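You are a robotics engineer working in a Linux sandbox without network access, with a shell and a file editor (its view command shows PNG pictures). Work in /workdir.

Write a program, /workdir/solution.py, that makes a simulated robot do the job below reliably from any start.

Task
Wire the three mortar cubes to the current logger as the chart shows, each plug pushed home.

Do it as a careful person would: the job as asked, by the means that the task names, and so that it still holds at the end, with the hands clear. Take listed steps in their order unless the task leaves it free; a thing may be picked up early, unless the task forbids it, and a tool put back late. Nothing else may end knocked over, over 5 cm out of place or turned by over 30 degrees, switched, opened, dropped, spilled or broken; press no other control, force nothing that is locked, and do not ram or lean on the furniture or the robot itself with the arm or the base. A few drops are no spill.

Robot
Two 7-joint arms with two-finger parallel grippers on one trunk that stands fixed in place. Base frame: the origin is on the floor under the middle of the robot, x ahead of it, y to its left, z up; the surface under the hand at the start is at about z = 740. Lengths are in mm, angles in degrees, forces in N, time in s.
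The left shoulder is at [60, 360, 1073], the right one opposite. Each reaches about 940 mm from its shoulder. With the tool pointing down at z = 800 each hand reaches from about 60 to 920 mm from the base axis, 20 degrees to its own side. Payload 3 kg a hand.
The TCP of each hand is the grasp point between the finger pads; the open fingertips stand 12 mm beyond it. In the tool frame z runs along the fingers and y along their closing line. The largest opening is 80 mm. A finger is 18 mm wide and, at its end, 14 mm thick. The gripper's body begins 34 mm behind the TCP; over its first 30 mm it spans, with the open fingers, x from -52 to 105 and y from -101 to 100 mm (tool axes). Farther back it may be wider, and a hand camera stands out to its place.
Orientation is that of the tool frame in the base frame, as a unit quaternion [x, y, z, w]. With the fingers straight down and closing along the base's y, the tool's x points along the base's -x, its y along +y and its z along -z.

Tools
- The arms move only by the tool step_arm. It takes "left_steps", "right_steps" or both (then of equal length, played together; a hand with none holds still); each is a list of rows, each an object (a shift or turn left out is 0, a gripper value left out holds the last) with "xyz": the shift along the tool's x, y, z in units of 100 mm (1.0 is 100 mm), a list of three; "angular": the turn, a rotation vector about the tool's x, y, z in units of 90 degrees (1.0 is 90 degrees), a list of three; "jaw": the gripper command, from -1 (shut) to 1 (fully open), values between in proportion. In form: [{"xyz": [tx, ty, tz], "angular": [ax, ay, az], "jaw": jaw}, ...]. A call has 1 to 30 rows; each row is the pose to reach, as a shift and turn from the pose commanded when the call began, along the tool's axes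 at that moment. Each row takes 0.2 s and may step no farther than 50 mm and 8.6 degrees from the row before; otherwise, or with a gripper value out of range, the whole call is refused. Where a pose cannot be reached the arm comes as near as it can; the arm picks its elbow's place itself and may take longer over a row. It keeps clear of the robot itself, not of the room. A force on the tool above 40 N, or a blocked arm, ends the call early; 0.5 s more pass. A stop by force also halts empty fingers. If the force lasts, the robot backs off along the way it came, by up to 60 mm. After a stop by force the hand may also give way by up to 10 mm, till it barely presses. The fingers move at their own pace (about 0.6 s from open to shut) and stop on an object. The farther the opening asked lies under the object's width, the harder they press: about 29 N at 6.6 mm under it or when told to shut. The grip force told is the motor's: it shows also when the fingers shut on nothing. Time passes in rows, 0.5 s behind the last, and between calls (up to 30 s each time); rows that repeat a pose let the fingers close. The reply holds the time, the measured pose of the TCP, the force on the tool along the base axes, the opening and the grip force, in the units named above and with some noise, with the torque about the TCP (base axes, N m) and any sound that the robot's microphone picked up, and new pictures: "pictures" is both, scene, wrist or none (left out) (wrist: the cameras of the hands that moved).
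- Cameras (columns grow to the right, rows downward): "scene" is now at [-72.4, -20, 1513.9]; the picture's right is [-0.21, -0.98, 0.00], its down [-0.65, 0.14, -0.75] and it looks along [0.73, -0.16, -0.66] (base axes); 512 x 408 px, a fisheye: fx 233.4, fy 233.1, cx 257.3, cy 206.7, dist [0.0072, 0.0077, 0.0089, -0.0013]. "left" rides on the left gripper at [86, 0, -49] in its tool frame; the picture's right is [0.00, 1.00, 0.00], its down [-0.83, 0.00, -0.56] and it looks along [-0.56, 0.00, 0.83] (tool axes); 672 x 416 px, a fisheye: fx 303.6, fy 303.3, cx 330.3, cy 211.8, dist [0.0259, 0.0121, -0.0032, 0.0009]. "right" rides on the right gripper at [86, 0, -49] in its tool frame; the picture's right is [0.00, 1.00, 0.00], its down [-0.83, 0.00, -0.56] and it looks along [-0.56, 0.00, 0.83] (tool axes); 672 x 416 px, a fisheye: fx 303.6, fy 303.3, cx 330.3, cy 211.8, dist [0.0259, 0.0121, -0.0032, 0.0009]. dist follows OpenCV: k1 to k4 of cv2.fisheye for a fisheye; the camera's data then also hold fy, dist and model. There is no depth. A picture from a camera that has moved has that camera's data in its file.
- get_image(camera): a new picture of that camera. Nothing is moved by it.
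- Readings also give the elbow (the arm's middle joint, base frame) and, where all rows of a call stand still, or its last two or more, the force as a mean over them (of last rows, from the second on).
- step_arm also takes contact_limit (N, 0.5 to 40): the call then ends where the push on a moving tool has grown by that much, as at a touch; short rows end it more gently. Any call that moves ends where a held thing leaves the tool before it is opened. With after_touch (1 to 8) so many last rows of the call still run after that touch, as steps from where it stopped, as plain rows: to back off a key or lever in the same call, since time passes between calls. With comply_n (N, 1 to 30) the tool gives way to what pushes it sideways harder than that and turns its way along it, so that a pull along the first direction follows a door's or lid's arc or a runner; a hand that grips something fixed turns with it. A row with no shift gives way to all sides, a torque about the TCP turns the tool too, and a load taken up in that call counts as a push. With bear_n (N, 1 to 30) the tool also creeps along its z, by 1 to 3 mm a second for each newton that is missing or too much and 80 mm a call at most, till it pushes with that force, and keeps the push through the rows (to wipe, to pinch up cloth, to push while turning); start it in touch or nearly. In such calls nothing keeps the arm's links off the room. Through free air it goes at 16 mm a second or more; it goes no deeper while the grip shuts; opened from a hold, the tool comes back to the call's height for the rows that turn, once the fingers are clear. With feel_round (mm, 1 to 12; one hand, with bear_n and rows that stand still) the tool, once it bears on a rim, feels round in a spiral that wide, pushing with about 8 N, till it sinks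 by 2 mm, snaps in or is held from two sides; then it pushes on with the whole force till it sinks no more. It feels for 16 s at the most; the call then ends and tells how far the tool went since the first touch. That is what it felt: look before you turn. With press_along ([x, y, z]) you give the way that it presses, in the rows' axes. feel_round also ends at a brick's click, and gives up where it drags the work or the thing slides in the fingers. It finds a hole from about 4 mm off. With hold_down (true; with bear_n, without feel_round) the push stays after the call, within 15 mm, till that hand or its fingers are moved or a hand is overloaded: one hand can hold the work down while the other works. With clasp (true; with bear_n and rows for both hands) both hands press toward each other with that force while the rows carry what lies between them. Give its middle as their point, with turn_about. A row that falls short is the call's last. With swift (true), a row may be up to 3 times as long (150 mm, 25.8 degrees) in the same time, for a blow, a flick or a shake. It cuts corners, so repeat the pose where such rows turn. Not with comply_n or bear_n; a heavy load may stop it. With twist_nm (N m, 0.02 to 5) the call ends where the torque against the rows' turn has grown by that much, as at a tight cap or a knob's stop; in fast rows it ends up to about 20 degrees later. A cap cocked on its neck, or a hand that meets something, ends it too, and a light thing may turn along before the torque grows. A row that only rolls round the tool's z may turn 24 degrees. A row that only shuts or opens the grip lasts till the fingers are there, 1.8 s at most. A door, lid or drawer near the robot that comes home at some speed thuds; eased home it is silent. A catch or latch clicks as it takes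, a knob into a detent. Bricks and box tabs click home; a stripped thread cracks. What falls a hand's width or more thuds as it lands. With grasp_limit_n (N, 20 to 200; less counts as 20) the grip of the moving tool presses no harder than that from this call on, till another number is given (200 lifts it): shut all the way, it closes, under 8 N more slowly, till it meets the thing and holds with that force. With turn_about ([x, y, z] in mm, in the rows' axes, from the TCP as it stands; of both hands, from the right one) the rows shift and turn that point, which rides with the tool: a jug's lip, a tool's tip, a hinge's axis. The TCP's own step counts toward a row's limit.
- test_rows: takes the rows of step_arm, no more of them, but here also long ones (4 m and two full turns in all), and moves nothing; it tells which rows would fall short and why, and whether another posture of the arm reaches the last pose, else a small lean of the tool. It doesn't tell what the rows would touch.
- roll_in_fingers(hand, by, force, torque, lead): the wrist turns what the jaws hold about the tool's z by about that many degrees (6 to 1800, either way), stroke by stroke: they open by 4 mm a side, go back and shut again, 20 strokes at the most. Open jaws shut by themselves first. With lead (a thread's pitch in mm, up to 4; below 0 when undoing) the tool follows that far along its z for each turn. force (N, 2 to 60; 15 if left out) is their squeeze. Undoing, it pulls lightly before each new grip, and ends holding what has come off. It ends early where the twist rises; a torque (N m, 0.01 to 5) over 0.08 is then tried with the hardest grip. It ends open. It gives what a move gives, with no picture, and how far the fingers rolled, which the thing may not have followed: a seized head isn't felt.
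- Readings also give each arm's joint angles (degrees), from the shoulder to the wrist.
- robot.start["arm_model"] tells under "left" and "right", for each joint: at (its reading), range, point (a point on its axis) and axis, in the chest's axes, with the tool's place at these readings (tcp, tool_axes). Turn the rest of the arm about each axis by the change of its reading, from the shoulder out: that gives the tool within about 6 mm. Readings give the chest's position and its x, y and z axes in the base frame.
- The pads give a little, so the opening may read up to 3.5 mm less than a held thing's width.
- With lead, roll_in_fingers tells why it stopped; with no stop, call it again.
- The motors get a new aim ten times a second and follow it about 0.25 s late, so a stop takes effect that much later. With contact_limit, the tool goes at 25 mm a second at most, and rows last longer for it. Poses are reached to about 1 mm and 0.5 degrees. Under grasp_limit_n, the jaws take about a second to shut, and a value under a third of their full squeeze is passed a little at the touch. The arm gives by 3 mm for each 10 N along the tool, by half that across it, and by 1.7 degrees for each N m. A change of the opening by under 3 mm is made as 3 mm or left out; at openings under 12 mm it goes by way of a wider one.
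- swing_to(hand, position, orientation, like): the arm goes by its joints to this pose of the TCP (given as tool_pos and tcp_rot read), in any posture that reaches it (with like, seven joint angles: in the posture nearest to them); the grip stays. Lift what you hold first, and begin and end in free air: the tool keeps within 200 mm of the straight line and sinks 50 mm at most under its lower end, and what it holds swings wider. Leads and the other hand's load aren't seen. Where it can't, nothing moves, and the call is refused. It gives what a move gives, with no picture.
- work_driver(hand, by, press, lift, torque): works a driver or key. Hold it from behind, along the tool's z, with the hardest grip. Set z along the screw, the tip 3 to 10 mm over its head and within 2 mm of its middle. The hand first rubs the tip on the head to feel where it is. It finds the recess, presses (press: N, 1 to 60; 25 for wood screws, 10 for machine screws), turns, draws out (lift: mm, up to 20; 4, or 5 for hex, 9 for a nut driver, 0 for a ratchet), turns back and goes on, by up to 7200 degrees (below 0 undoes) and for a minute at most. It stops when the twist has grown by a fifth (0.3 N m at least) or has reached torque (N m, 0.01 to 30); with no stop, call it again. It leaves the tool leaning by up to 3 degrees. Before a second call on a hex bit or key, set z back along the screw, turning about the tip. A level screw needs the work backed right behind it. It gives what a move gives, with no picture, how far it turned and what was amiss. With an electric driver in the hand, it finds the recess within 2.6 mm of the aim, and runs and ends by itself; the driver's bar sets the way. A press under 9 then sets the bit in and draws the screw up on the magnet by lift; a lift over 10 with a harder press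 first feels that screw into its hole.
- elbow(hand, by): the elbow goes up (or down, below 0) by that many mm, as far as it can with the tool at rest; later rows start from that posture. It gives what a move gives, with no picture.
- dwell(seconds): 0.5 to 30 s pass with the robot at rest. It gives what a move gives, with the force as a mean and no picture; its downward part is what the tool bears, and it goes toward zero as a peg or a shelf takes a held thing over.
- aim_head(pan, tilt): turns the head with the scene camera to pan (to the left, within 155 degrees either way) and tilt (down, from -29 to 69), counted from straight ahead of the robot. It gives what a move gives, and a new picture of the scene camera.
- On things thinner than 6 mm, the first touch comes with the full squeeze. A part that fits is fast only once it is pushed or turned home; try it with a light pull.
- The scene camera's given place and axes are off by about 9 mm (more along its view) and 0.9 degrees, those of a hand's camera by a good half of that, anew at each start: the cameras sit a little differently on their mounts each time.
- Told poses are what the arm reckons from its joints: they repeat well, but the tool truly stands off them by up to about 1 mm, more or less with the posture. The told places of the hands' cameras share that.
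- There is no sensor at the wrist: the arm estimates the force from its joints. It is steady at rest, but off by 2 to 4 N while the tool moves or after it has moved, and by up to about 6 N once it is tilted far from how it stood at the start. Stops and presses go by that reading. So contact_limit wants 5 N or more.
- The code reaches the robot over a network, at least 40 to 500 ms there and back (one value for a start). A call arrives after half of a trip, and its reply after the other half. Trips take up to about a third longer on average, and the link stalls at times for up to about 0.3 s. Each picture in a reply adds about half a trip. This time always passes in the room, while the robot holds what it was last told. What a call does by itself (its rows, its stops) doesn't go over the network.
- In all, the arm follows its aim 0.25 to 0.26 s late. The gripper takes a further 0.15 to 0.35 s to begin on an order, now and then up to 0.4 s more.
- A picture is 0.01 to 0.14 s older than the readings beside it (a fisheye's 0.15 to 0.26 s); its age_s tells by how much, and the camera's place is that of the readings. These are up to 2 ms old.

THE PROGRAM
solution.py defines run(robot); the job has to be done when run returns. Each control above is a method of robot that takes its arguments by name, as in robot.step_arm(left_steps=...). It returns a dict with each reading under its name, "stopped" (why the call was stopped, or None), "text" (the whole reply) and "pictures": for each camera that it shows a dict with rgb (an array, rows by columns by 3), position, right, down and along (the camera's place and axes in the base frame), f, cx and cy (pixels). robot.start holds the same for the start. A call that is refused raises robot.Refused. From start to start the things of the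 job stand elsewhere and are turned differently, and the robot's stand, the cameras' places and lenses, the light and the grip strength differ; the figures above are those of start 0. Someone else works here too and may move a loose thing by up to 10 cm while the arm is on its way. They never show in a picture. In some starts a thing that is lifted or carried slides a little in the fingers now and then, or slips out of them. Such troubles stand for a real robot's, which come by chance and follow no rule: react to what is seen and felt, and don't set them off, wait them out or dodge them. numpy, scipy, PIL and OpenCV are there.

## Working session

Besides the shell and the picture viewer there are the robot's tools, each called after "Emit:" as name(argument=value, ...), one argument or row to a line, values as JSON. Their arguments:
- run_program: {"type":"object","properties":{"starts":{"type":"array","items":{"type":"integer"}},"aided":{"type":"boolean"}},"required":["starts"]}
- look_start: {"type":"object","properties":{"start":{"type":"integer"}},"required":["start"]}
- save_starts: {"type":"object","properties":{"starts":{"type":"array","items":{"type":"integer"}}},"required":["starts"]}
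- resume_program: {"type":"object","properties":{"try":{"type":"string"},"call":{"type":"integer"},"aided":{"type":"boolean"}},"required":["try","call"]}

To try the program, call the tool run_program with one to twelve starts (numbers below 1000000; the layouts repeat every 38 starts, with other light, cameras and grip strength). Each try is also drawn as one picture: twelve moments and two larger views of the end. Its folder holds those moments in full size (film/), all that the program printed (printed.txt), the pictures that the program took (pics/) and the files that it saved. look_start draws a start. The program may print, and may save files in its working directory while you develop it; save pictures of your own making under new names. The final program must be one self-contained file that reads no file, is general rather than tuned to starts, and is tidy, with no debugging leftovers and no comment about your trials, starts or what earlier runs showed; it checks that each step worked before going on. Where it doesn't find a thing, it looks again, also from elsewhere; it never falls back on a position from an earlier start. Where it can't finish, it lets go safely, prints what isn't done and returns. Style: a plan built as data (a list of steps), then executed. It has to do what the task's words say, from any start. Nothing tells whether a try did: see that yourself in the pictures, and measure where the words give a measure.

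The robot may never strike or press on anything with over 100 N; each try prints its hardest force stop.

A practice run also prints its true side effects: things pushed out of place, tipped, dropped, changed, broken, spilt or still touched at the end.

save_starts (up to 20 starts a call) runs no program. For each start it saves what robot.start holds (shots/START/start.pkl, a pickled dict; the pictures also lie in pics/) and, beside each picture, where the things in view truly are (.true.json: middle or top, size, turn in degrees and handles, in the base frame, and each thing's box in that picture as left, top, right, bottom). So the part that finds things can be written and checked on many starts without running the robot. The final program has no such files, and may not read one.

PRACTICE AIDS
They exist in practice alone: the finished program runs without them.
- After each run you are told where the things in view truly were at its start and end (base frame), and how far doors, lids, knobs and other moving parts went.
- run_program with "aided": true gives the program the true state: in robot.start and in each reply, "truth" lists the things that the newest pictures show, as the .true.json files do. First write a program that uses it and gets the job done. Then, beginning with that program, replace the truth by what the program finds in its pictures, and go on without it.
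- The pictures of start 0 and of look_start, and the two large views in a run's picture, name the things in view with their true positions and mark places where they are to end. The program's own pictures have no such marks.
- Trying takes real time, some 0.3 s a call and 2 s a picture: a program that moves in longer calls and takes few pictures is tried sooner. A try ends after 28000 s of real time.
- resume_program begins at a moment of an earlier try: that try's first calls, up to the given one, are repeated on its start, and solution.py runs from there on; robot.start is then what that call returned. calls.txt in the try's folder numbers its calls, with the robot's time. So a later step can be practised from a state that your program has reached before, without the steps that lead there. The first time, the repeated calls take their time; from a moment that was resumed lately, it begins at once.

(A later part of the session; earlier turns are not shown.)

```bash
cd /workdir; cat src/f_grips.py src/b_rig.py
```

```text
# ---------------------------------------------------------------- choosing grips

FINGER_LENGTH = 12.0            # beyond the TCP
FINGER_WIDTH = 18.0
FINGER_THICKNESS = 14.0
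CABLE = 3.5


def hand_points(opening):
    """Points over the outside of fingers, gripper and camera, in the tool frame."""
    half = opening / 2
    fingers = [(x, side * (half + y), z) for x in (-10, 10) for side in (-1, 1)
               for y, z in ((0, 12), (8, 12), (15, 12), (0, -10), (10, -10), (20, -10), (0, -34), (14, -34), (28, -34))]
    body = [(side * x, y, z) for y in np.linspace(-102, 102, 19) for side in (-1, 1)
            for x, z in ((7, -35), (21, -35), (24, -55), (26, -75), (28, -100))]
    fittings = [(x, y, z) for y in (-17, -6, 6, 17)
                for x, z in ((-52, -90), (-52, -70), (-52, -49), (-36, -49), (70, -40), (90, -36), (108, -50))]
    return np.array(fingers + body + fittings, float)


def room(things, position, angles, opening):
    """How far a hand in this pose stays from the things."""
    points = position + hand_points(opening) @ tool_axes(*angles).T
    return min(thing.gap(points) for thing in things)


class Grip:
    """Fingers standing on the table about a spot.

    Rise is how far they keep above it as they shut, length how far the spot lies from the plug along its cable."""

    def __init__(self, spot, yaw, tilt, opening, kind="plug", trouble=0.0, rise=0.0, length=0.0):
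        self.spot, self.angles, self.opening = np.array(spot, float), (yaw, tilt, 0.0), opening
        self.kind, self.trouble, self.rise, self.length = kind, trouble, rise, length
        lean = math.radians(tilt)
        height = TABLE_Z + FINGER_LENGTH * math.cos(lean) + FINGER_WIDTH / 2 * math.sin(lean)
        back = (height + rise - PLUG_Z) * math.tan(lean)
        self.position = np.array([spot[0], spot[1], height]) - back * heading(yaw)

    def room(self, things):
        return room(things, self.position, self.angles, self.opening)

    def spare_reach(self, rig, hand):
        return rig.spare_reach(hand, self.position, self.angles)


def patch(spot, yaw, along, across):
    """A grid of points a millimetre apart about a spot, over ranges along and across a yaw."""
    return grid(spot + along[0] * heading(yaw) + across[0] * heading(yaw + 90), heading(yaw), heading(yaw + 90),
                int(along[1] - along[0]) + 1, int(across[1] - across[0]) + 1)


def litter(plan, layer, spot, yaw, along, across):
    """The dark area in square millimetres to the left and to the right of a spot."""
    return np.array([np.sum(plan.read(layer, patch(spot, yaw, along, span)) > 0.55)
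                     for span in (across, (-across[1], -across[0]))])


def clutter_about(plan, plug):
    """What lies about a plug, and of that what is as thick as a plug."""
    offset = plan.points - plug["place"]
    along, across = offset @ heading(plug["yaw"]), np.abs(offset @ heading(plug["yaw"] + 90))
    clutter = plan.dark * ~((across < np.where(along < 17, 7.5, 4.5)) & (along > -28) & (along < 35))
    disc = cv2.getStructuringElement(cv2.MORPH_ELLIPSE, (int(7 / plan.cell) | 1,) * 2)
    return clutter, cv2.morphologyEx(clutter.astype(np.float32), cv2.MORPH_OPEN, disc)


def crossed(plan, plug, clutter, along):
    """How likely it is that a cable lies across this stretch of a plug."""
    other = plan.mask[COLOURS[plug["colour"] == "red"]]
    if litter(plan, other, plug["place"], plug["yaw"], (along[0], min(along[1], 12)), (0, 2)).min() > 3:
        return 1.0
    wider = (along[0] - 4, along[1] + 4)
    own = clutter * (plan.mask[plug["colour"]] > 0.4)
    return 0.6 * (litter(plan, own, plug["place"], plug["yaw"], wider, (8, 10)).min() > 2)


def plug_grips(plan, plug, tilts):
    """The ways to take a lying plug by its body: so that it can be plugged in, or otherwise only to move it."""
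    clutter, thick = clutter_about(plan, plug)
    grips = []
    manners = ((0, 22.0), (0, 17.0), (180, 22.0), (150, 32.0), (210, 32.0))
    for along, (turn, opening) in itertools.product((-4.0, -1.0, -7.0, -10.0, 4.0, 10.0), manners):
        spot, yaw = plug["place"] + along * heading(plug["yaw"]), wrap(plug["yaw"] + turn)
        zone = (-10, 10), (5, opening / 2 + FINGER_THICKNESS + 1)
        cables, plugs = (litter(plan, layer, spot, yaw, *zone).sum() for layer in (clutter, thick))
        trouble = (0.25 * (cables > 4) + 0.003 * cables + min(plugs / 15, 3.5) + 0.01 * abs(along + 4)
                   + 0.01 * abs(22 - opening) + 2.0 * crossed(plan, plug, clutter, (along - 11, along + 11))
                   + 7.0 * max(0.62 - plug["score"], 0.0))
        rise = CABLE + 0.3 if cables > 4 else 0.0
        grips += [Grip(spot, yaw, tilt, opening, "move" if turn or along > 0 else "plug", trouble, rise) for tilt in tilts]
    return grips


def cable_grips(plan, colour, path):
    """The ways to pinch a plug's cable where it shows; the best are near the plug, with nothing else beside it."""
    shown, grips = np.where(plan.table, plan.cable(colour), 0.0), []
    for number, (spot, yaw) in enumerate(path):
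        if number % 2 == 0 and plan.read(shown, patch(spot, yaw, (-9, 9), (-2, 2))).max(1).mean() > 0.7:
            between, beside = (litter(plan, plan.dark, spot, yaw, (-11, 11), span).sum() for span in ((0.5, 5.5), (5.5, 22)))
            trouble = STRIDE * number / 130 + max(between - 120, 0) / 20 + beside / 12
            length = BODY_LENGTH / 2 + CONE_LENGTH + STRIDE * (number + 1)
            grips.append(Grip(spot, yaw, 4.0, 15.0, "cable", trouble, length=length))
    return grips


def rakes(plan, plug, path):
    """Where shut fingers can be set down behind a plug or its cable to draw it away from the things."""
    clutter, thick = clutter_about(plan, plug)
    stations = [(plug["place"] + along * heading(plug["yaw"]), plug["yaw"], 9.5, trouble)
                for along, trouble in ((-12, 0.0), (-22, 0.02), (0, 0.05), (20, 0.5))]
    stations += [(spot, yaw, 5.0, 0.1 + STRIDE * number / 100) for number, (spot, yaw) in enumerate(path[:40]) if number % 2]
    grips = []
    for spot, yaw, clear, trouble in stations:
        slant = abs(math.sin(math.radians(yaw)))
        if slant > 0.55:
            behind = spot + (FINGER_WIDTH / 2 + (clear + FINGER_THICKNESS * math.sqrt(1 - slant ** 2)) / slant, 0, 0)
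            trouble += min(litter(plan, clutter, behind, 0.0, (-9, 9), (0, 14)).sum() / 100, 0.6)
            trouble += 0.5 * (litter(plan, thick, behind, 0.0, (-70, -9), (0, 20)).sum() > 40)
            grips += [Grip(behind, 0.0, tilt, 0.0, "rake", trouble + tilt / 500) for tilt in (20.0, 30.0)]
    return grips


def bare_share(plans, place, yaw):
    """How much of the table about a plug that lay there would be bare."""
    points = patch(place, yaw, (-42, 40), (-32, 32))[::2, ::2]
    return np.mean(np.max([plan.read(plan.bare, points) for plan in plans], 0))


# ---------------------------------------------------------------- the plug in the fingers

SHEET = grid((0, -8, -8), (0, 0, 0.5), (0, 0.5, 0), 84, 33)     # across the fingers, in the tool frame
GLINT = 13                      # how many of its columns a gleam on the plug can cover
PROFILE = np.array([(along, 5.1) for along in range(-15, 16, 5)] + [(-19, 3.5), (-22.5, 2.9), (-26, 2.3)])


def held_plug(sheets, eye, colour, tip, tilt):
    """How far a held plug has pitched in the fingers, and how far that has raised the tip of its pin.

    The sheets are what the hand's camera saw between the fingers before several backgrounds."""
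    sheets = np.array(sheets)
    red, green = sheets[..., 0], sheets[..., 1]
    if colour == "red":
        own = ndimage.grey_closing(np.clip(((red - green) / (red + green + 0.07) - 0.2) * 8, -1, 1), (1, 1, GLINT)).min(0)
    else:
        own = np.clip((0.5 - sheets.max((0, 3))) * 10, -1, 1)
        own = np.maximum(own, np.minimum(ndimage.grey_closing(own, (1, GLINT)), 0.0))
    own = np.where(np.ptp(sheets, axis=0).max(-1) < 0.1, np.maximum(own, -0.2), own)
    rays = unit(SHEET - eye)
    past_fingers = eye[2] + rays[..., 2] * (FINGER_WIDTH / 2 - eye[0]) / rays[..., 0] > FINGER_LENGTH + 1
    clear = (np.abs(SHEET[..., 1]) < 3.2) | past_fingers | (colour == "red")
    axis = tool_axes(0, tilt)[0]
    pivot = tip - axis * tip[0] / axis[0]
    aside, fits = unit(np.cross(pivot - eye, (0, 1, 0))), []
    for pitch, shift in itertools.product(np.arange(-36, 37, 1.5), np.arange(-6, 6.1, 0.5)):
        axis = tool_axes(0, tilt + pitch)[0]
        moved = pivot + shift * aside + np.linalg.norm(tip - pivot) * axis
        balls = moved + (PROFILE[:, :1] - BODY_LENGTH / 2 - PIN_LENGTH) * axis - eye
        inside = (PROFILE[:, 1] - np.sqrt(np.sum(balls ** 2, 1) - (rays[clear] @ balls.T) ** 2)).max(1)
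        fit = own[clear] @ np.clip(2 * inside + 0.5, 0, 1) - 2.0 * abs(shift) - 0.7 * abs(pitch)
        fits.append((fit, pitch, (tool_axes(0, tilt) @ (moved - tip))[2]))
    return max(fits)[1:]

# ---------------------------------------------------------------- motion

REACH = 711.0                   # from the shoulder to the wrist, a little short of stretched
WRIST_BACK, WRIST_ASIDE = 207.0, 88.0       # the wrist's place behind the TCP and off the tool's axis
WRIST_MIDDLE = -45.0            # of the last joint's range
WRIST_EASY = 150.0              # how far it turns from there without help from the elbow


class Rig:
    """The robot with its latest readings; poses are (position, (yaw, tilt, roll)) in the base frame."""

    def __init__(self, robot):
        self.robot = robot
        self.state = robot.start
        self.mount = {hand: np.zeros(6) for hand in HANDS}
        self.shoulder = {hand: np.add(robot.start["chest position"], robot.start["arm_model"][hand]["point"][1])
                         for hand in HANDS}
        self.aim = {hand: (self.position(hand), self.axes(hand)) for hand in HANDS}
        self.snaps = 0

    def call(self, name, **arguments):
        reply = getattr(self.robot, name)(**arguments)
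        if "left_tool_pos" in reply:
            self.state = reply
        self.snaps += "snap" in str(reply.get("heard"))
        return reply

    def position(self, hand):
        return np.array(self.state[hand + "_tool_pos"], float)

    def axes(self, hand):
        return Rotation.from_quat(self.state[hand + "_tcp_rot"]).as_matrix()

    def bearing(self, hand, position):
        return yaw_of(position - self.shoulder[hand])

    def angles(self, hand):
        """The commanded yaw, tilt and roll, with the yaw counted as far round as the wrist has turned."""
        position, axes = self.aim[hand]
        angles = angles_of(axes)
        turned = self.bearing(hand, position) + SIDE[hand] * self.state[hand + "_joint angles"][6]
        angles[0] = turned + wrap(angles[0] - turned)
        return angles

    def wrist_yaw(self, hand, position, yaw):
        """The count of a yaw that lies nearest to the wrist's range."""
        middle = self.bearing(hand, position) + SIDE[hand] * WRIST_MIDDLE
        return middle + wrap(yaw - middle)

    def strain(self, hand, position, yaw):
        """By how many degrees the elbow has to help the wrist to this yaw."""
        return max(abs(wrap(yaw - self.bearing(hand, position) - SIDE[hand] * WRIST_MIDDLE)) - WRIST_EASY, 0.0)

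    def spare_reach(self, hand, position, angles):
        along = tool_axes(*angles)[:, 2]
        arm = position - WRIST_BACK * along - self.shoulder[hand]
        wrist = arm - WRIST_ASIDE * unit(arm - (arm @ along) * along)
        return REACH - np.linalg.norm(wrist) - 2.0 * self.strain(hand, position, angles[0])

    def within_reach(self, hand, position, angles):
        """The position, drawn toward the shoulder as far as is needed."""
        short = max(10.0 - self.spare_reach(hand, position, angles), 0.0)
        return position - short * heading(self.bearing(hand, position))

    def width(self, hand):
        return float(self.state[hand + "_gripper_width"])

    def force(self, hand):
        return np.array(self.state[hand + "_contact_force"], float)

    def _poses(self, paths, step):
        """Poses a row apart along the hands' paths, leg by leg together; what is None stays as it was."""
        now = {hand: (self.aim[hand][0], self.angles(hand)) for hand in paths}
        poses = {hand: [] for hand in paths}
        for leg in itertools.zip_longest(*paths.values(), fillvalue=(None, None)):
            goals = {hand: [old if new is None else np.asarray(new, float) for old, new in zip(now[hand], goal)]
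                     for hand, goal in zip(paths, leg)}
            count = max(max(1, math.ceil(np.linalg.norm(goals[hand][0] - now[hand][0]) / step),
                            math.ceil(np.linalg.norm(goals[hand][1] - now[hand][1]) / 7.5)) for hand in paths)
            for hand, share in itertools.product(paths, np.arange(1, count + 1) / count):
                position, angles = (old + share * (new - old) for old, new in zip(now[hand], goals[hand]))
                poses[hand].append((position, tool_axes(*angles)))
            now = goals
        return poses

    def _rows(self, hand, poses, opening):
        position, axes = self.aim[hand]
        rows = [{"xyz": ((goal - position) @ axes / 100.0).tolist(),
                 "angular": (Rotation.from_matrix(axes.T @ turned).as_rotvec(degrees=True) / 90.0).tolist()}
                for goal, turned in poses]
        return rows if opening is None else [dict(row, jaw=opening / 40.0 - 1.0) for row in rows]

    def _follow(self, hand, pose, lost):
        """Keeps track of the commanded pose, which rows count from, leaning on the measured one."""
        position, axes = pose
        share = 1.0 if lost else 0.3 if np.linalg.norm(self.force(hand)) < 5.0 else 0.0
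        if share and np.linalg.norm(self.position(hand) - position) > 3.0:
            share = 1.0
        slip = Rotation.from_matrix(axes.T @ self.axes(hand)).as_rotvec()
        self.aim[hand] = (position + share * (self.position(hand) - position),
                          axes @ Rotation.from_rotvec(share * slip).as_matrix())

    def go(self, paths, step=42.0, opening=None, rest=0, look=False, **options):
        """Moves one or both hands along their paths, then rests for some rows; gives the last reply.

        A move that feels its way may end early; any other has to arrive."""
        poses = self._poses(paths, step)
        count = max(map(len, poses.values())) + rest + (1 if look else 0)
        poses = {hand: some + some[-1:] * (count - len(some)) for hand, some in poses.items()}
        turning = any(turn is not None for path in paths.values() for _, turn in path)
        size = 22 if turning else 30
        at_rest = {hand: self.force(hand) for hand in paths}
        limit = options.pop("contact_limit", None)
        for first in range(0, count, size):
            if limit:
                borne = max(np.linalg.norm(self.force(hand) - at_rest[hand]) for hand in paths)
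                options["contact_limit"] = max(limit - float(borne), 5.0)
            part = {hand: some[first:first + size] for hand, some in poses.items()}
            rows = {hand + "_steps": self._rows(hand, some, opening) for hand, some in part.items()}
            pictures = "wrist" if look and first + size >= count else "none"
            reply = self.call("step_arm", pictures=pictures, **rows, **options)
            short = "out of reach" in reply["text"]
            ended = reply["stopped"] or short and any(np.linalg.norm(self.position(hand) - some[-1][0]) > 7.0
                                                      for hand, some in part.items())
            for hand, some in part.items():
                self._follow(hand, some[-1], lost=reply["stopped"] or short or "bear_n" in options)
            if ended and not (reply["stopped"] and options):
                raise Setback(reply["stopped"] or "a place was out of reach")
            if ended:
                break
        return reply

    def swing(self, hand, position, angles):
        """Goes through free air by the joints, which puts the elbow into the arm's upright plane."""
        first, axes = -SIDE[hand] * self.bearing(hand, position), tool_axes(*angles)
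        like = [first, 0.0, 0.0, 120.0, 0.0, 60.0, first + SIDE[hand] * self.wrist_yaw(hand, position, angles[0])]
        try:
            reply = self.call("swing_to", hand=hand, position=[float(value) for value in position],
                              orientation=Rotation.from_matrix(axes).as_quat().tolist(), like=like)
            self._follow(hand, (np.array(position, float), axes), lost=reply["stopped"])
        except self.robot.Refused:
            note(" swing refused", hand, position, sys.exc_info()[1])
            self.move(hand, position, angles)

    def haul(self, hand, position, angles=None, limit=5.0):
        """Moves slowly, ready to stop; goes on after a passing tug, and gives False where it is held again."""
        stops = []
        while self.move(hand, position, angles, step=18.0, contact_limit=limit)["stopped"]:
            here = self.position(hand)
            note("  tug", here, self.force(hand), "to", np.array(position), "call", len(LOG))
            if len(stops) > 8 or sum(np.linalg.norm(here - stop) < 15.0 for stop in stops) > 1:
                return False
            stops.append(here)
        return True

    def lower(self, hand, position, angles=None, **options):
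        """Comes down among the things slowly enough to stop at a touch."""
        reply = self.move(hand, position, angles, step=18.0, contact_limit=12.0, **options)
        if reply["stopped"]:
            raise Setback("something was in a hand's way")
        return reply

    def move(self, hand, position=None, angles=None, **options):
        return self.go({hand: [(position, angles)]}, **options)

    def shift(self, hand, by, **options):
        return self.move(hand, self.aim[hand][0] + by, **options)

    def jaws(self, hand, opening):
        """Opens or shuts in small steps, since fingers at their full pace strike hard on what they wedge."""
        for _ in range(3):
            low, high = sorted((self.width(hand), opening))
            stages = sorted((width for width in range(5, 36, 3) if low + 3 <= width <= high - 3), reverse=opening == low)
            rows = [{"jaw": width / 40.0 - 1.0} for width in stages + [opening] for _ in range(2)]
            stopped = self.call("step_arm", pictures="none", **{hand + "_steps": rows})["stopped"]
            self._follow(hand, self.aim[hand], lost=stopped)
            if not stopped:
                return
            note("  jaws stopped", stopped, self.width(hand))
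            if "force" in stopped and opening == low:
                break
        raise Setback(stopped)

    def press(self, hand, along, force, rows, **options):
        """Lets the tool creep along a direction till it bears with that force."""
        along = (unit(along) @ self.aim[hand][1]).tolist()
        return self.move(hand, rest=rows - 1, bear_n=force, press_along=along, **options)

    def view(self, hand, reply=None):
        if reply is None or hand not in reply["pictures"]:
            reply = self.call("get_image", camera=hand)
        return View(reply["pictures"][hand], hand, self.mount[hand])

    def look(self, poses, **options):
        """Brings hands to their poses and gives their cameras' views."""
        reply = self.go({hand: [pose] for hand, pose in poses.items()}, look=True, **options)
        return [self.view(hand, reply) for hand in poses]
```

```bash
cd /workdir; cat src/d_plugs.py; cat dev/dbg.py; cat dev/strip.py
```

```text
# ---------------------------------------------------------------- leads

COLOURS = ("red", "black")
PLUG_RADIUS = 5.5
PLUG_Z = TABLE_Z + PLUG_RADIUS
BODY_LENGTH = 30.0              # a plug's place is the middle of its body
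PIN_LENGTH = 18.0
CONE_LENGTH = 11.0
SEATED = 11.5                   # how far the place of a plug that is home shows before its socket's ring
CABLE_LENGTH = 650.0            # from cone to cone


class Plan:
    """A view laid flat at the height of the plugs, with how red and how black each spot is against the table."""

    def __init__(self, view, low, high, hidden=(), cell=1.0, z=PLUG_Z):
        self.view, self.cell, self.low, self.z = view, cell, np.array(low[:2], float), z
        rows, columns = ((np.array(high[:2]) - self.low) / cell).astype(int)
        self.points = grid((*self.low, z), (cell, 0, 0), (0, cell, 0), rows, columns)
        rgb, seen = view.sample(self.points)
        self.rgb = cv2.GaussianBlur(rgb, (0, 0), 0.5 / cell)
        covered = np.zeros(seen.shape, np.uint8)
        for corners in hidden:
            cv2.fillConvexPoly(covered, cv2.convexHull(self.cells(corners)[:, ::-1].round().astype(np.int32)), 1)
        self.covered = covered
        self.seen = seen & (covered == 0) & ~view.behind_fingers(self.points)
        coarse = cv2.resize(cv2.GaussianBlur(rgb, (0, 0), 1.5 / cell), None, fx=cell / 2, fy=cell / 2, interpolation=cv2.INTER_AREA)
        level = cv2.morphologyEx(coarse[..., 1], cv2.MORPH_CLOSE, cv2.getStructuringElement(cv2.MORPH_ELLIPSE, (23, 23)))
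        along_edge = cv2.morphologyEx(level, cv2.MORPH_CLOSE, np.ones((1, 41), np.uint8))
        level[:-10] = np.where(level[:-10] < 0.8 * level[10:], np.minimum(along_edge[:-10], level[10:]), level[:-10])
        level = np.maximum(cv2.resize(cv2.GaussianBlur(level, (0, 0), 1.5), (columns, rows)), 1.0)
        bright = np.percentile(level[self.seen], 80) if self.seen.any() else 255.0
        self.table = self.seen & (level > 0.5 * bright)
        bare = self.table & (self.rgb[..., 1] > 0.9 * level) & (level > 0.8 * bright)
        cast = np.median(self.rgb[bare][:, 0] / self.rgb[bare][:, 1]) if bare.any() else 1.0
        green, red = self.rgb[..., 1] / level, self.rgb[..., 0] / (level * cast)
        reds = np.clip((red - green - 0.1) / 0.38, 0, 1)
        blacks = np.clip((0.76 - red) / 0.4, 0, 1) * np.clip(1.3 - 6 * (red - green), 0, 1)
        self.mask = {"red": reds * self.table, "black": blacks * self.table}
        self.dark = np.maximum(np.clip((0.8 - green) / 0.42, 0, 1), reds) * self.table
        self.bare = (self.table & (self.dark < 0.4)).astype(np.float32)

    def cells(self, points):
        """Row and column at which the camera sees these points."""
        eye = self.view.position
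        offset = np.asarray(points, float) - eye
        flat = eye[:2] + offset[..., :2] * ((self.z - eye[2]) / np.minimum(offset[..., 2:], -5.0))
        return (flat - self.low) / self.cell

    def front_edge(self):
        """The x at which the top begins: the strongest step in shade that runs straight across the plan."""
        shade = ndimage.uniform_filter1d(np.log(self.rgb[:170, :, 1] + 8), 11, axis=0)
        steps = np.where(self.seen[:-12][:158], shade[12:] - shade[:-12], 0.0)
        return float(self.low[0] + self.cell * (np.argmax(np.abs(steps.mean(1))) + 6))

    def cable(self, colour):
        """How much each spot looks like a cable of a colour; one that does not show may be, unless deep in a thing."""
        own, depth = self.mask[colour], self.cell * cv2.distanceTransform(self.covered, cv2.DIST_L2, 3)
        layer = np.clip(1.6 * own + 0.45 * self.dark, 0, 1) * (1 - 0.55 * (own < 0.3 * self.dark))
        return np.where(self.table, layer, 0.55 - depth / 40).astype(np.float32)

    def read(self, layer, points):
        cells = self.cells(points)
        return ndimage.map_coordinates(layer, [cells[..., 0], cells[..., 1]], order=1, output=np.float32)


def plug_outline(places, axes, eye):
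    """Points just inside and just outside the outlines of plugs as seen from eye, and points on their bodies."""
    sight = unit(places - eye)
    side = unit(np.cross(axes, sight))
    along = np.sum(axes * sight, -1, keepdims=True)
    slant = along / np.sqrt(np.maximum(1 - along ** 2, 0.05))
    half, margin = BODY_LENGTH / 2, 1.4
    flank = [(s, sign * PLUG_RADIUS, 0, sign, 0) for s in np.linspace(-half + 2, half - 2, 7) for sign in (-1, 1)]
    cone = [(-half - s, sign * (4.3 - 0.19 * s), 0, sign, 0) for s in (5.0, 7.5, 10.0) for sign in (-1, 1)]
    front = [(half, w, 1, 0, math.sqrt(PLUG_RADIUS ** 2 - w ** 2)) for w in (-4.2, -3.6, -3.0, 3.0, 3.6, 4.2)]
    body = [(s, w, 0, 0, 0) for s in np.linspace(-half + 2, half - 2, 5) for w in (-2.5, 0, 2.5)]
    s, w, out_s, out_w, bulge = np.array(flank + cone + front + body).T
    s = s + bulge * np.abs(slant)
    edge = places[..., None, :] + s[..., None] * axes[..., None, :] + w[:, None] * side[..., None, :]
    outward = ((out_s * np.sqrt(1 + slant ** 2))[..., None] * axes[..., None, :]
               + out_w[:, None] * side[..., None, :]) * margin
    count = len(flank + cone + front)
    return (edge - outward)[..., :count, :], (edge + outward)[..., :count, :], edge[..., count:, :]


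def plug_score(plan, colour, places, axes):
    """How well plugs of a colour with these places and axes fit a plan: about 1 for a free plug."""
    inner, outer, body = plug_outline(places, axes, plan.view.position)
    own = plan.mask[colour]
    edges = plan.read(own, inner) - plan.read(own, outer)
    filled = 0.6 * plan.read(own, body) + 0.4 * plan.read(plan.dark, body)
    return (0.4 * edges[..., :14].mean(-1) + 0.25 * edges[..., 14:20].mean(-1) + 0.35 * edges[..., 20:].mean(-1)
            - 1.5 * (1 - filled.mean(-1)))


def level_axes(yaws):
    yaws = np.radians(yaws)
    return np.stack([np.cos(yaws), np.sin(yaws), np.zeros_like(yaws)], -1)


def refine_plug(plan, colour, place, yaw):
    """Climbs from a rough pose of a lying plug to the one that fits best."""
    moves = np.array(list(itertools.product((-1, 0, 1), repeat=3)), float)
    for size in (1.6, 1.6, 0.8, 0.8, 0.4, 0.4, 0.2):
        places = place + size * (1.5 * moves[:, :1] * heading(yaw) + 0.7 * moves[:, 1:2] * heading(yaw + 90))
        yaws = yaw + 2.5 * size * moves[:, 2]
        scores = plug_score(plan, colour, places, level_axes(yaws))
        best = int(np.argmax(scores))
        place, yaw = places[best], yaws[best]
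    return {"colour": colour, "place": place, "yaw": wrap(yaw), "score": float(scores[best])}


def overlap(a, b):
    """Whether two plug fits lie on the same body."""
    offset = a["place"] - b["place"]
    return any(abs(offset @ heading(p["yaw"])) < 24 and abs(offset @ heading(p["yaw"] + 90)) < 8.5 for p in (a, b))


def distinct(plugs):
    kept = []
    for plug in sorted(plugs, key=lambda p: -p["score"]):
        if not any(overlap(plug, other) for other in kept):
            kept.append(plug)
    return kept


def on_table(plan, plug):
    """Whether the table shows on both sides of a plug, as it does not along its edges."""
    sides = [grid(plug["place"] - 12 * heading(plug["yaw"]) + side * heading(plug["yaw"] + 90), 4 * heading(plug["yaw"]),
                  side / 3 * heading(plug["yaw"] + 90), 7, 6) for side in (-9.0, 9.0)]
    return all(plan.read(plan.bare, points).mean() > 0.1 for points in sides)


def find_plugs(plan, least=0.25):
    """The plugs that lie on the table in a plan."""
    plugs = []
    yaws = np.arange(0.0, 360.0, 10.0)
    for colour in COLOURS:
        thick = cv2.GaussianBlur(plan.mask[colour].astype(np.float32), (0, 0), 3.0 / plan.cell)
        spacing = int(round(2 / plan.cell))
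        seeds = plan.points[::spacing, ::spacing][thick[::spacing, ::spacing] > 0.66]
        if len(seeds) > 1500:
            seeds = seeds[::len(seeds) // 1500 + 1]
        if not len(seeds):
            continue
        scores = plug_score(plan, colour, np.repeat(seeds[:, None], len(yaws), 1),
                            np.repeat(level_axes(yaws)[None], len(seeds), 0))
        tried = []
        for index in np.argsort(-scores, axis=None)[:600]:
            seed, turn = np.unravel_index(index, scores.shape)
            if scores[seed, turn] < least - 0.3 or len(tried) > 40:
                break
            if all(np.linalg.norm(seeds[seed] - place) > 8 or abs(wrap(yaws[turn] - yaw)) > 35 for place, yaw in tried):
                tried.append((seeds[seed], yaws[turn]))
                plugs.append(refine_plug(plan, colour, seeds[seed], yaws[turn]))
    return distinct([plug for plug in plugs if plug["score"] > least and on_table(plan, plug)])


def plug_at(view, thing, index):
    """How well a plug in a socket fits a view, and how far it stands out of its seat."""
    socket, colour = thing.socket(index), COLOURS[index % 2]
    plan = Plan(view, socket[:2] - (110, 80), socket[:2] + (40, 80), cell=0.7, z=socket[2])
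    poses = [(socket - (SEATED + out) * heading(yaw) + aside * heading(yaw + 90), yaw)
             for out, aside, yaw in itertools.product(range(-4, 22, 2), range(-4, 5), thing.yaw + np.arange(-10, 11, 5))]
    places, yaws = (np.array(column) for column in zip(*poses))
    plug = refine_plug(plan, colour, *poses[np.argmax(plug_score(plan, colour, places, level_axes(yaws)))])
    return plug["score"], (socket - plug["place"]) @ heading(thing.yaw) - SEATED


def seated_plugs(view, thing):
    """The plugs at the height of a thing's sockets that point its way, each with the place of its socket."""
    plan = Plan(view, thing.middle[:2] - (150, 250), thing.middle[:2] + (60, 250), cell=0.7, z=thing.middle[2])
    return [dict(plug, socket=plug["place"] + SEATED * heading(plug["yaw"]))
            for plug in find_plugs(plan, 0.5) if abs(wrap(plug["yaw"] - thing.yaw)) < 35]


STRIDE = 4.0                    # of a traced cable


def trace(plan, layer, points, yaws, costs, length, width):
    """Follows cables from some starts by a beam search; gives each stride's points, yaws, costs and forerunners."""
    turns = np.array([-18.0, -10.0, -4.0, 0.0, 4.0, 10.0, 18.0])
    points, yaws, costs = (np.array(column, float) for column in (points, yaws, costs))
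    beams = []
    for _ in range(int(length / STRIDE)):
        before = np.repeat(np.arange(len(points)), len(turns))
        bend = np.tile(turns, len(points))
        yaws = yaws[before] + bend
        points = points[before] + STRIDE * level_axes(yaws)
        costs = costs[before] + (1 - plan.read(layer, points)) + (bend / 16.0) ** 2
        order = np.argsort(costs)
        keys = np.column_stack([points[order, :2] / 1.5, yaws[order] % 360 / 8.0]).round().astype(np.int64)
        kept = order[np.sort(np.unique(keys @ (1 << 24, 1 << 8, 1), return_index=True)[1])[:width]]
        points, yaws, costs = points[kept], yaws[kept], costs[kept]
        beams.append((points, yaws, costs, before[kept]))
    return beams


def tail(plug):
    return plug["place"] - (BODY_LENGTH / 2 + CONE_LENGTH) * heading(plug["yaw"])


def retrace(beams, index):
    """The points and yaws of a traced cable, from one of its last points back to its start."""
    path = []
    for points, yaws, _, before in reversed(beams):
        path.append((points[index], wrap(yaws[index])))
        index = before[index]
    return path


def own_cable(plan, layer, plug, length):
    """Points along a plug's cable as far as it can be told, each with the yaw that leads to the plug."""
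    beams = trace(plan, layer, *cable_start(plan, plug), length + 40, 600)
    path = [(point, wrap(yaw + 180)) for point, yaw in retrace(beams, 0)[::-1][:int(length / STRIDE)]]
    gaps = np.cumsum(plan.read(layer, [point for point, _ in path]) < 0.6)
    return path[:np.sum(gaps < 30)]


def unlikelihood(plan, colour, places, yaws, guesses, avoid):
    """What speaks against plugs in these poses: how they fit the plan, and how far they lie from the guesses."""
    def distance(spots):
        return np.min([np.linalg.norm((places - spot)[:, :2], axis=1) for spot in spots] or [math.inf], 0)

    scores = plug_score(plan, colour, places, level_axes(yaws))
    return np.minimum(distance(guesses) / 8, 15) - 25 * np.maximum(scores, -0.5) + 100 * (distance(avoid) < 20)


def cable_start(plan, end):
    """Where the cable of a plug, seated or lying, begins in a plan, which way it runs, and no cost."""
    if not end["socket"]:
        return [tail(end)], [end["yaw"] + 180], [0.0]
    thing, index = end["socket"]
    points = np.array([thing.point(-BODY_LENGTH - CONE_LENGTH - back, thing.offsets[index]) for back in (0, 5)])
    flat = plan.cells(points) * plan.cell + plan.low
    return [(*flat[0], PLUG_Z)], [yaw_of(flat[1] - flat[0])], [0.0]


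def free_cables(plan, colour, strangers):
    """The cables of a colour in a plan, without those that come from these other plugs, as far as that is sure."""
    cables = plan.cable(colour)
    layer = cables.copy()
    for end in strangers:
        path = retrace(trace(plan, cables, *cable_start(plan, end), 200.0, 300), 0)[10:]
        line = plan.cells([point for point, _ in path])[:, ::-1].round().astype(np.int32)
        cv2.polylines(layer, [line], False, 0.0, int(7 / plan.cell))
    return layer


def loose_starts(plan, plug, avoid):
    """Where the cable of a plug that may be half hidden can begin, which way it then runs, and at what cost."""
    points = plan.points[::2, ::2][plan.dark[::2, ::2] > 0.6]
    points = np.vstack([points[np.linalg.norm(points - plug["seen_at"], axis=1) < 90], plug["seen_at"]])
    places, yaws = np.repeat(points, 36, 0), np.tile(np.arange(0.0, 360.0, 10.0), len(points))
    costs = unlikelihood(plan, plug["colour"], places, yaws, [plug["seen_at"]], avoid)
    return places - (BODY_LENGTH / 2 + CONE_LENGTH) * level_axes(yaws), yaws + 180, costs


def far_end(plan, layer, colour, starts, guesses, avoid):
    """Follows a cable for its whole length to the plug at its other end; gives that plug and the cable from there."""
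    beams, ends = trace(plan, layer, *starts, CABLE_LENGTH + 40, 4000), []
    for count in range(len(beams) - 22, len(beams)):
        points, yaws, costs, _ = beams[count]
        places = points + (BODY_LENGTH / 2 + CONE_LENGTH) * level_axes(yaws)
        costs = costs - 0.1 * count + unlikelihood(plan, colour, places, yaws, guesses, avoid)
        ends.append((costs.min(), count, int(np.argmin(costs))))
    _, count, index = min(ends)
    path = retrace(beams[:count + 1], index)
    place = path[0][0] + (BODY_LENGTH / 2 + CONE_LENGTH) * heading(path[0][1])
    return refine_plug(plan, colour, place, path[0][1]), path[1:int(0.7 * len(path))]


def facing(lead):
    return unit(heading(lead[0]["yaw"]) + heading(lead[1]["yaw"]))


def unlike(a, b):
    """How little two plugs look like the two ends of a folded lead."""
    offset = a["place"] - b["place"]
    return math.hypot(np.linalg.norm(offset) - 40, offset @ facing((a, b)), 0.5 * wrap(a["yaw"] - b["yaw"]))


def folded_leads(plans, plugs):
    """The three leads that plugs of one colour make up; a plug that lies under a cable is sought beside its partner."""
    def misfit(lead):
        return unlike(*lead) / 120 - lead[0]["score"] - lead[1]["score"]

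    beside = [refine_plug(plan, plug["colour"], plug["place"] + side * heading(plug["yaw"] + 90), plug["yaw"])
              for plan in plans for plug in plugs[:6] for side in (-40, 40)]
    beside = distinct([guess for guess in beside if guess["score"] > -0.2 and not any(overlap(guess, plug) for plug in plugs)])
    leads = sorted(itertools.combinations(plugs + beside, 2), key=misfit)[:24]
    options = [some for some in itertools.combinations(leads, 3) if len({id(plug) for lead in some for plug in lead}) == 6]
    return list(min(options, key=lambda some: sum(map(misfit, some)), default=[]))


def apart(a, b):
    return math.hypot(np.linalg.norm((a["place"] - b["place"])[:2]), 0.5 * wrap(a["yaw"] - b["yaw"]))


def chance_of(end, plug):
    """How likely a loose end is to lie as this plug does: most stay put, and those that were stirred go farthest."""
    def density(pose, spread):
        return math.exp(-apart(pose, plug) / spread) / (8 * math.pi * spread ** 3)

    if end["sent"]:
        return 0.1 * density(end, 2.5) + 0.4 * density(end["sent"], 5.0) + 0.5 * density(end["sent"], 50.0)
    still, spread = (0.15, 60.0) if end["stirred"] else (0.7, 25.0)
    return still * density(end, 2.5) + (1 - still) * density(end, spread)


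def follow(ends, plugs):
    """Tells which of the plugs now seen is which loose end; None for an end that does not show."""
    costs = np.full((len(ends), len(plugs) + len(ends)), 12.0)
    for (i, end), (j, plug) in itertools.product(enumerate(ends), enumerate(plugs)):
        gain = 25 * (min(plug["score"], 0.8) - 0.25)
        costs[i, j] = -math.log(chance_of(end, plug)) - gain if end["colour"] == plug["colour"] else 1e3
    return [plugs[j] if j < len(plugs) else None for j in optimize.linear_sum_assignment(costs)[1]]

import pickle, sys, time, traceback
_call = Rig.call
LOG = []
AUDIT = []
_LOGFILE = open('log.stream', 'wb')
def _logged(self, name, **kw):
    r = _call(self, name, **kw)
    LOG.append(None)
    pickle.dump((name, kw, r), _LOGFILE); _LOGFILE.flush()
    if r.get('t', 0) > CAP: raise RuntimeError('time cap')
    return r
Rig.call = _logged
def save_log(job=None):
    if job: pickle.dump((job.rig.mount, AUDIT), open('audit.pkl', 'wb'))
    import resource
    note('maxrss MB', resource.getrusage(resource.RUSAGE_SELF).ru_maxrss // 1024)
np.set_printoptions(precision=1, suppress=True, linewidth=170)
NOTES = open('notes.txt', 'w')
def note(*a):
    print(*[str(x).replace('np.float64','').replace('array','') for x in a], file=NOTES, flush=True)
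SCANS = []
def audit_call():
    SCANS.append(len(LOG))
def audit(job):
    AUDIT.append(dict(call=SCANS[-1], things=[dict(vars(t), plugged=list(t.plugged)) for t in job.things],
        ends=[dict(colour=e['colour'], place=e['place'].copy(), yaw=e['yaw'], seen=e['seen'], score=e['score'], socket=e['socket'] and (job.things.index(e['socket'][0]), e['socket'][1])) for e in job.ends]))
    pickle.dump((job.rig.mount, AUDIT), open('audit.pkl', 'wb'))
CAP = 3200
_withdraw, _run = Job.withdraw, run
def withdraw(job):
    if job.leads:
        next(job.table_views())
        audit(job)
    note("end t", job.rig.state["t"])
    _withdraw(job)
Job.withdraw = withdraw
def run(robot):
    try:
        _run(robot)
    except Exception as error:
        note(traceback.format_exc())
        print("ERROR", repr(error)[:100])
    finally:
        save_log()
# builds the final program: python3 strip.py OUT
import glob,re,sys,ast
lines=[l for f in sorted(glob.glob('/workdir/src/*.py')) for l in open(f)]
kept=[l for l in lines if not re.match(r'\s*(note|audit|audit_call|pickle\.dump)\(',l) and '# DBG' not in l]
s=''.join(kept); open(sys.argv[1],'w').write(s)
tree=ast.parse(s)
for word in ('note','LOG','audit','pickle','traceback','sys'): assert not re.search(r'\b'+word+r'\b[(.)]',s),word
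import builtins
top=set(dir(builtins))
for n in tree.body:
    if isinstance(n,(ast.FunctionDef,ast.ClassDef)): top.add(n.name)
    elif isinstance(n,(ast.Import,ast.ImportFrom)): top|={a.asname or a.name for a in n.names}
    else: top|={x.id for x in ast.walk(n) if isinstance(x,ast.Name) and isinstance(x.ctx,ast.Store)}
funcs=[f for n in tree.body for f in ([n] if isinstance(n,ast.FunctionDef) else n.body if isinstance(n,ast.ClassDef) else []) if isinstance(f,ast.FunctionDef)]
for f in funcs:
    st={x.id for x in ast.walk(f) if isinstance(x,ast.Name) and isinstance(x.ctx,ast.Store)}|{x.arg for x in ast.walk(f) if isinstance(x,ast.arg)}|{x.name for x in ast.walk(f) if isinstance(x,(ast.FunctionDef,ast.ExceptHandler)) and x is not f and x.name}
    ld={x.id for x in ast.walk(f) if isinstance(x,ast.Name) and isinstance(x.ctx,ast.Load)}
    if st-ld-{'_','self'}: print('unused',f.name,st-ld-{'_','self'})
    if ld-st-top: print('undefined',f.name,ld-st-top)
for name in top-set(dir(builtins))|{f.name for f in funcs}:
    if len(re.findall(r'\b'+name+r'\b',s))<2 and not name.startswith('__'): print('never used',name)
print(len(kept),'lines; longest',max(map(len,kept)))
```

```bash
cd /workdir; sed -n 222,280p src/g_job.py; ls runs/030_start130 runs | tail -30
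```

```text
            for end, partner in (lead, lead[::-1]):
                end.update(partner=partner, socket=None, home=False, snapped=False, out=0.0, misses=0,
                           seen=True, seen_at=end["place"], stirred=False, sent=None, tries=[])
                self.ends.append(end)
        audit(self)

    def scan(self, wanted):
        """Looks where the loose plugs lie now; looks from other places too if the wanted one does not show."""
        if self.scanned and wanted["seen"]:
            return
        loose = [end for end in self.ends if end["socket"] is None]
        for plans in self.table_views():
            found = follow(loose, self.sighted(plans, loose))
            if any(end is wanted and plug for end, plug in zip(loose, found)):
                break
        place = next(plug or end for end, plug in zip(loose, found) if end is wanted)["place"]
        for thing in self.things:
            if thing.gap(place) < 110 and not thing.shows([plan.view for plan in plans]):
                note(" not shown", thing.name)
                before = [thing.socket(0), thing.socket(-1)]
                self.refind(thing)
                if np.abs(np.subtract(before, [thing.socket(0), thing.socket(-1)])).max() > 10:
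                    raise Setback(f"{thing.name} had been moved")
        for end, plug in zip(loose, found):
            end["seen"] = plug is not None
            if plug:
                tries = end["tries"] if apart(end, plug) < 15 else []
                end.update(plug, seen_at=plug["place"], stirred=False, sent=None, tries=tries)
        self.scanned = True
        audit(self)

    def inspect(self, hand, end):
        """Looks straight down on a plug from near; gives the plan and the plug's cable."""
        place = end["place"]
        view = self.peer(hand, (place[0] + 72, place[1], TRAVEL_Z), (0, -14, 0))
        plan = self.flatten(view, place[:2] - (300, 300), place[:2] + (140, 300), 0.7)
        plug = refine_plug(plan, end["colour"], place, end["yaw"])
        if plug["score"] < 0.4:
            nearby = find_plugs(self.flatten(view, place[:2] - 60, place[:2] + 60, 0.7))
            plug = max([plug] + [p for p in nearby if p["colour"] == end["colour"] and apart(p, end) < 22], key=lambda p: p["score"])
        note(" inspect", round(plug["score"], 2), "off", plug["place"] - place, round(wrap(plug["yaw"] - end["yaw"]), 1))
        if plug["score"] < 0.1:
            self.ghosts.append({"place": place, "yaw": end["yaw"]})
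            end["stirred"] = end["partner"]["stirred"] = True
            raise Setback("a plug was not where it had been seen")
        end.update(plug)
        return plan, own_cable(plan, free_cables(plan, end["colour"], self.strangers(end)), end, 420.0)

    def strangers(self, end):
        """The plugs of the other leads of a colour whose places are known."""
        return [other for other in self.ends if other["colour"] == end["colour"] and other is not end
                and other is not end["partner"] and (other["socket"] or other["seen"])]

    def seek(self, end):
        """Finds a plug that does not show by the cable from the lead's other end; gives the plan and that cable."""
        partner, x = end["partner"], self.logger.middle[0]
        sought = [spot for kind, spot in end["tries"] if kind == "seek"]
        y = (partner["place"][1] + end["seen_at"][1]) / 2 + (0, 90, -90)[len(sought) % 3]
        position = np.array([x - 140, y, VIEW_Z + 60])
026_start42
026_start45
026_start49
026_start61
026_start62
026_start64
027_start115
027_start120
027_start121
027_start123
027_start126
027_start127
027_start128
027_start129
027_start130
027_start133
027_start134
027_start135
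028_start130
029_start130
030_start130

runs/030_start130:
calls.txt
film
film.png
mine.png
pics
printed.txt
solution.py
```

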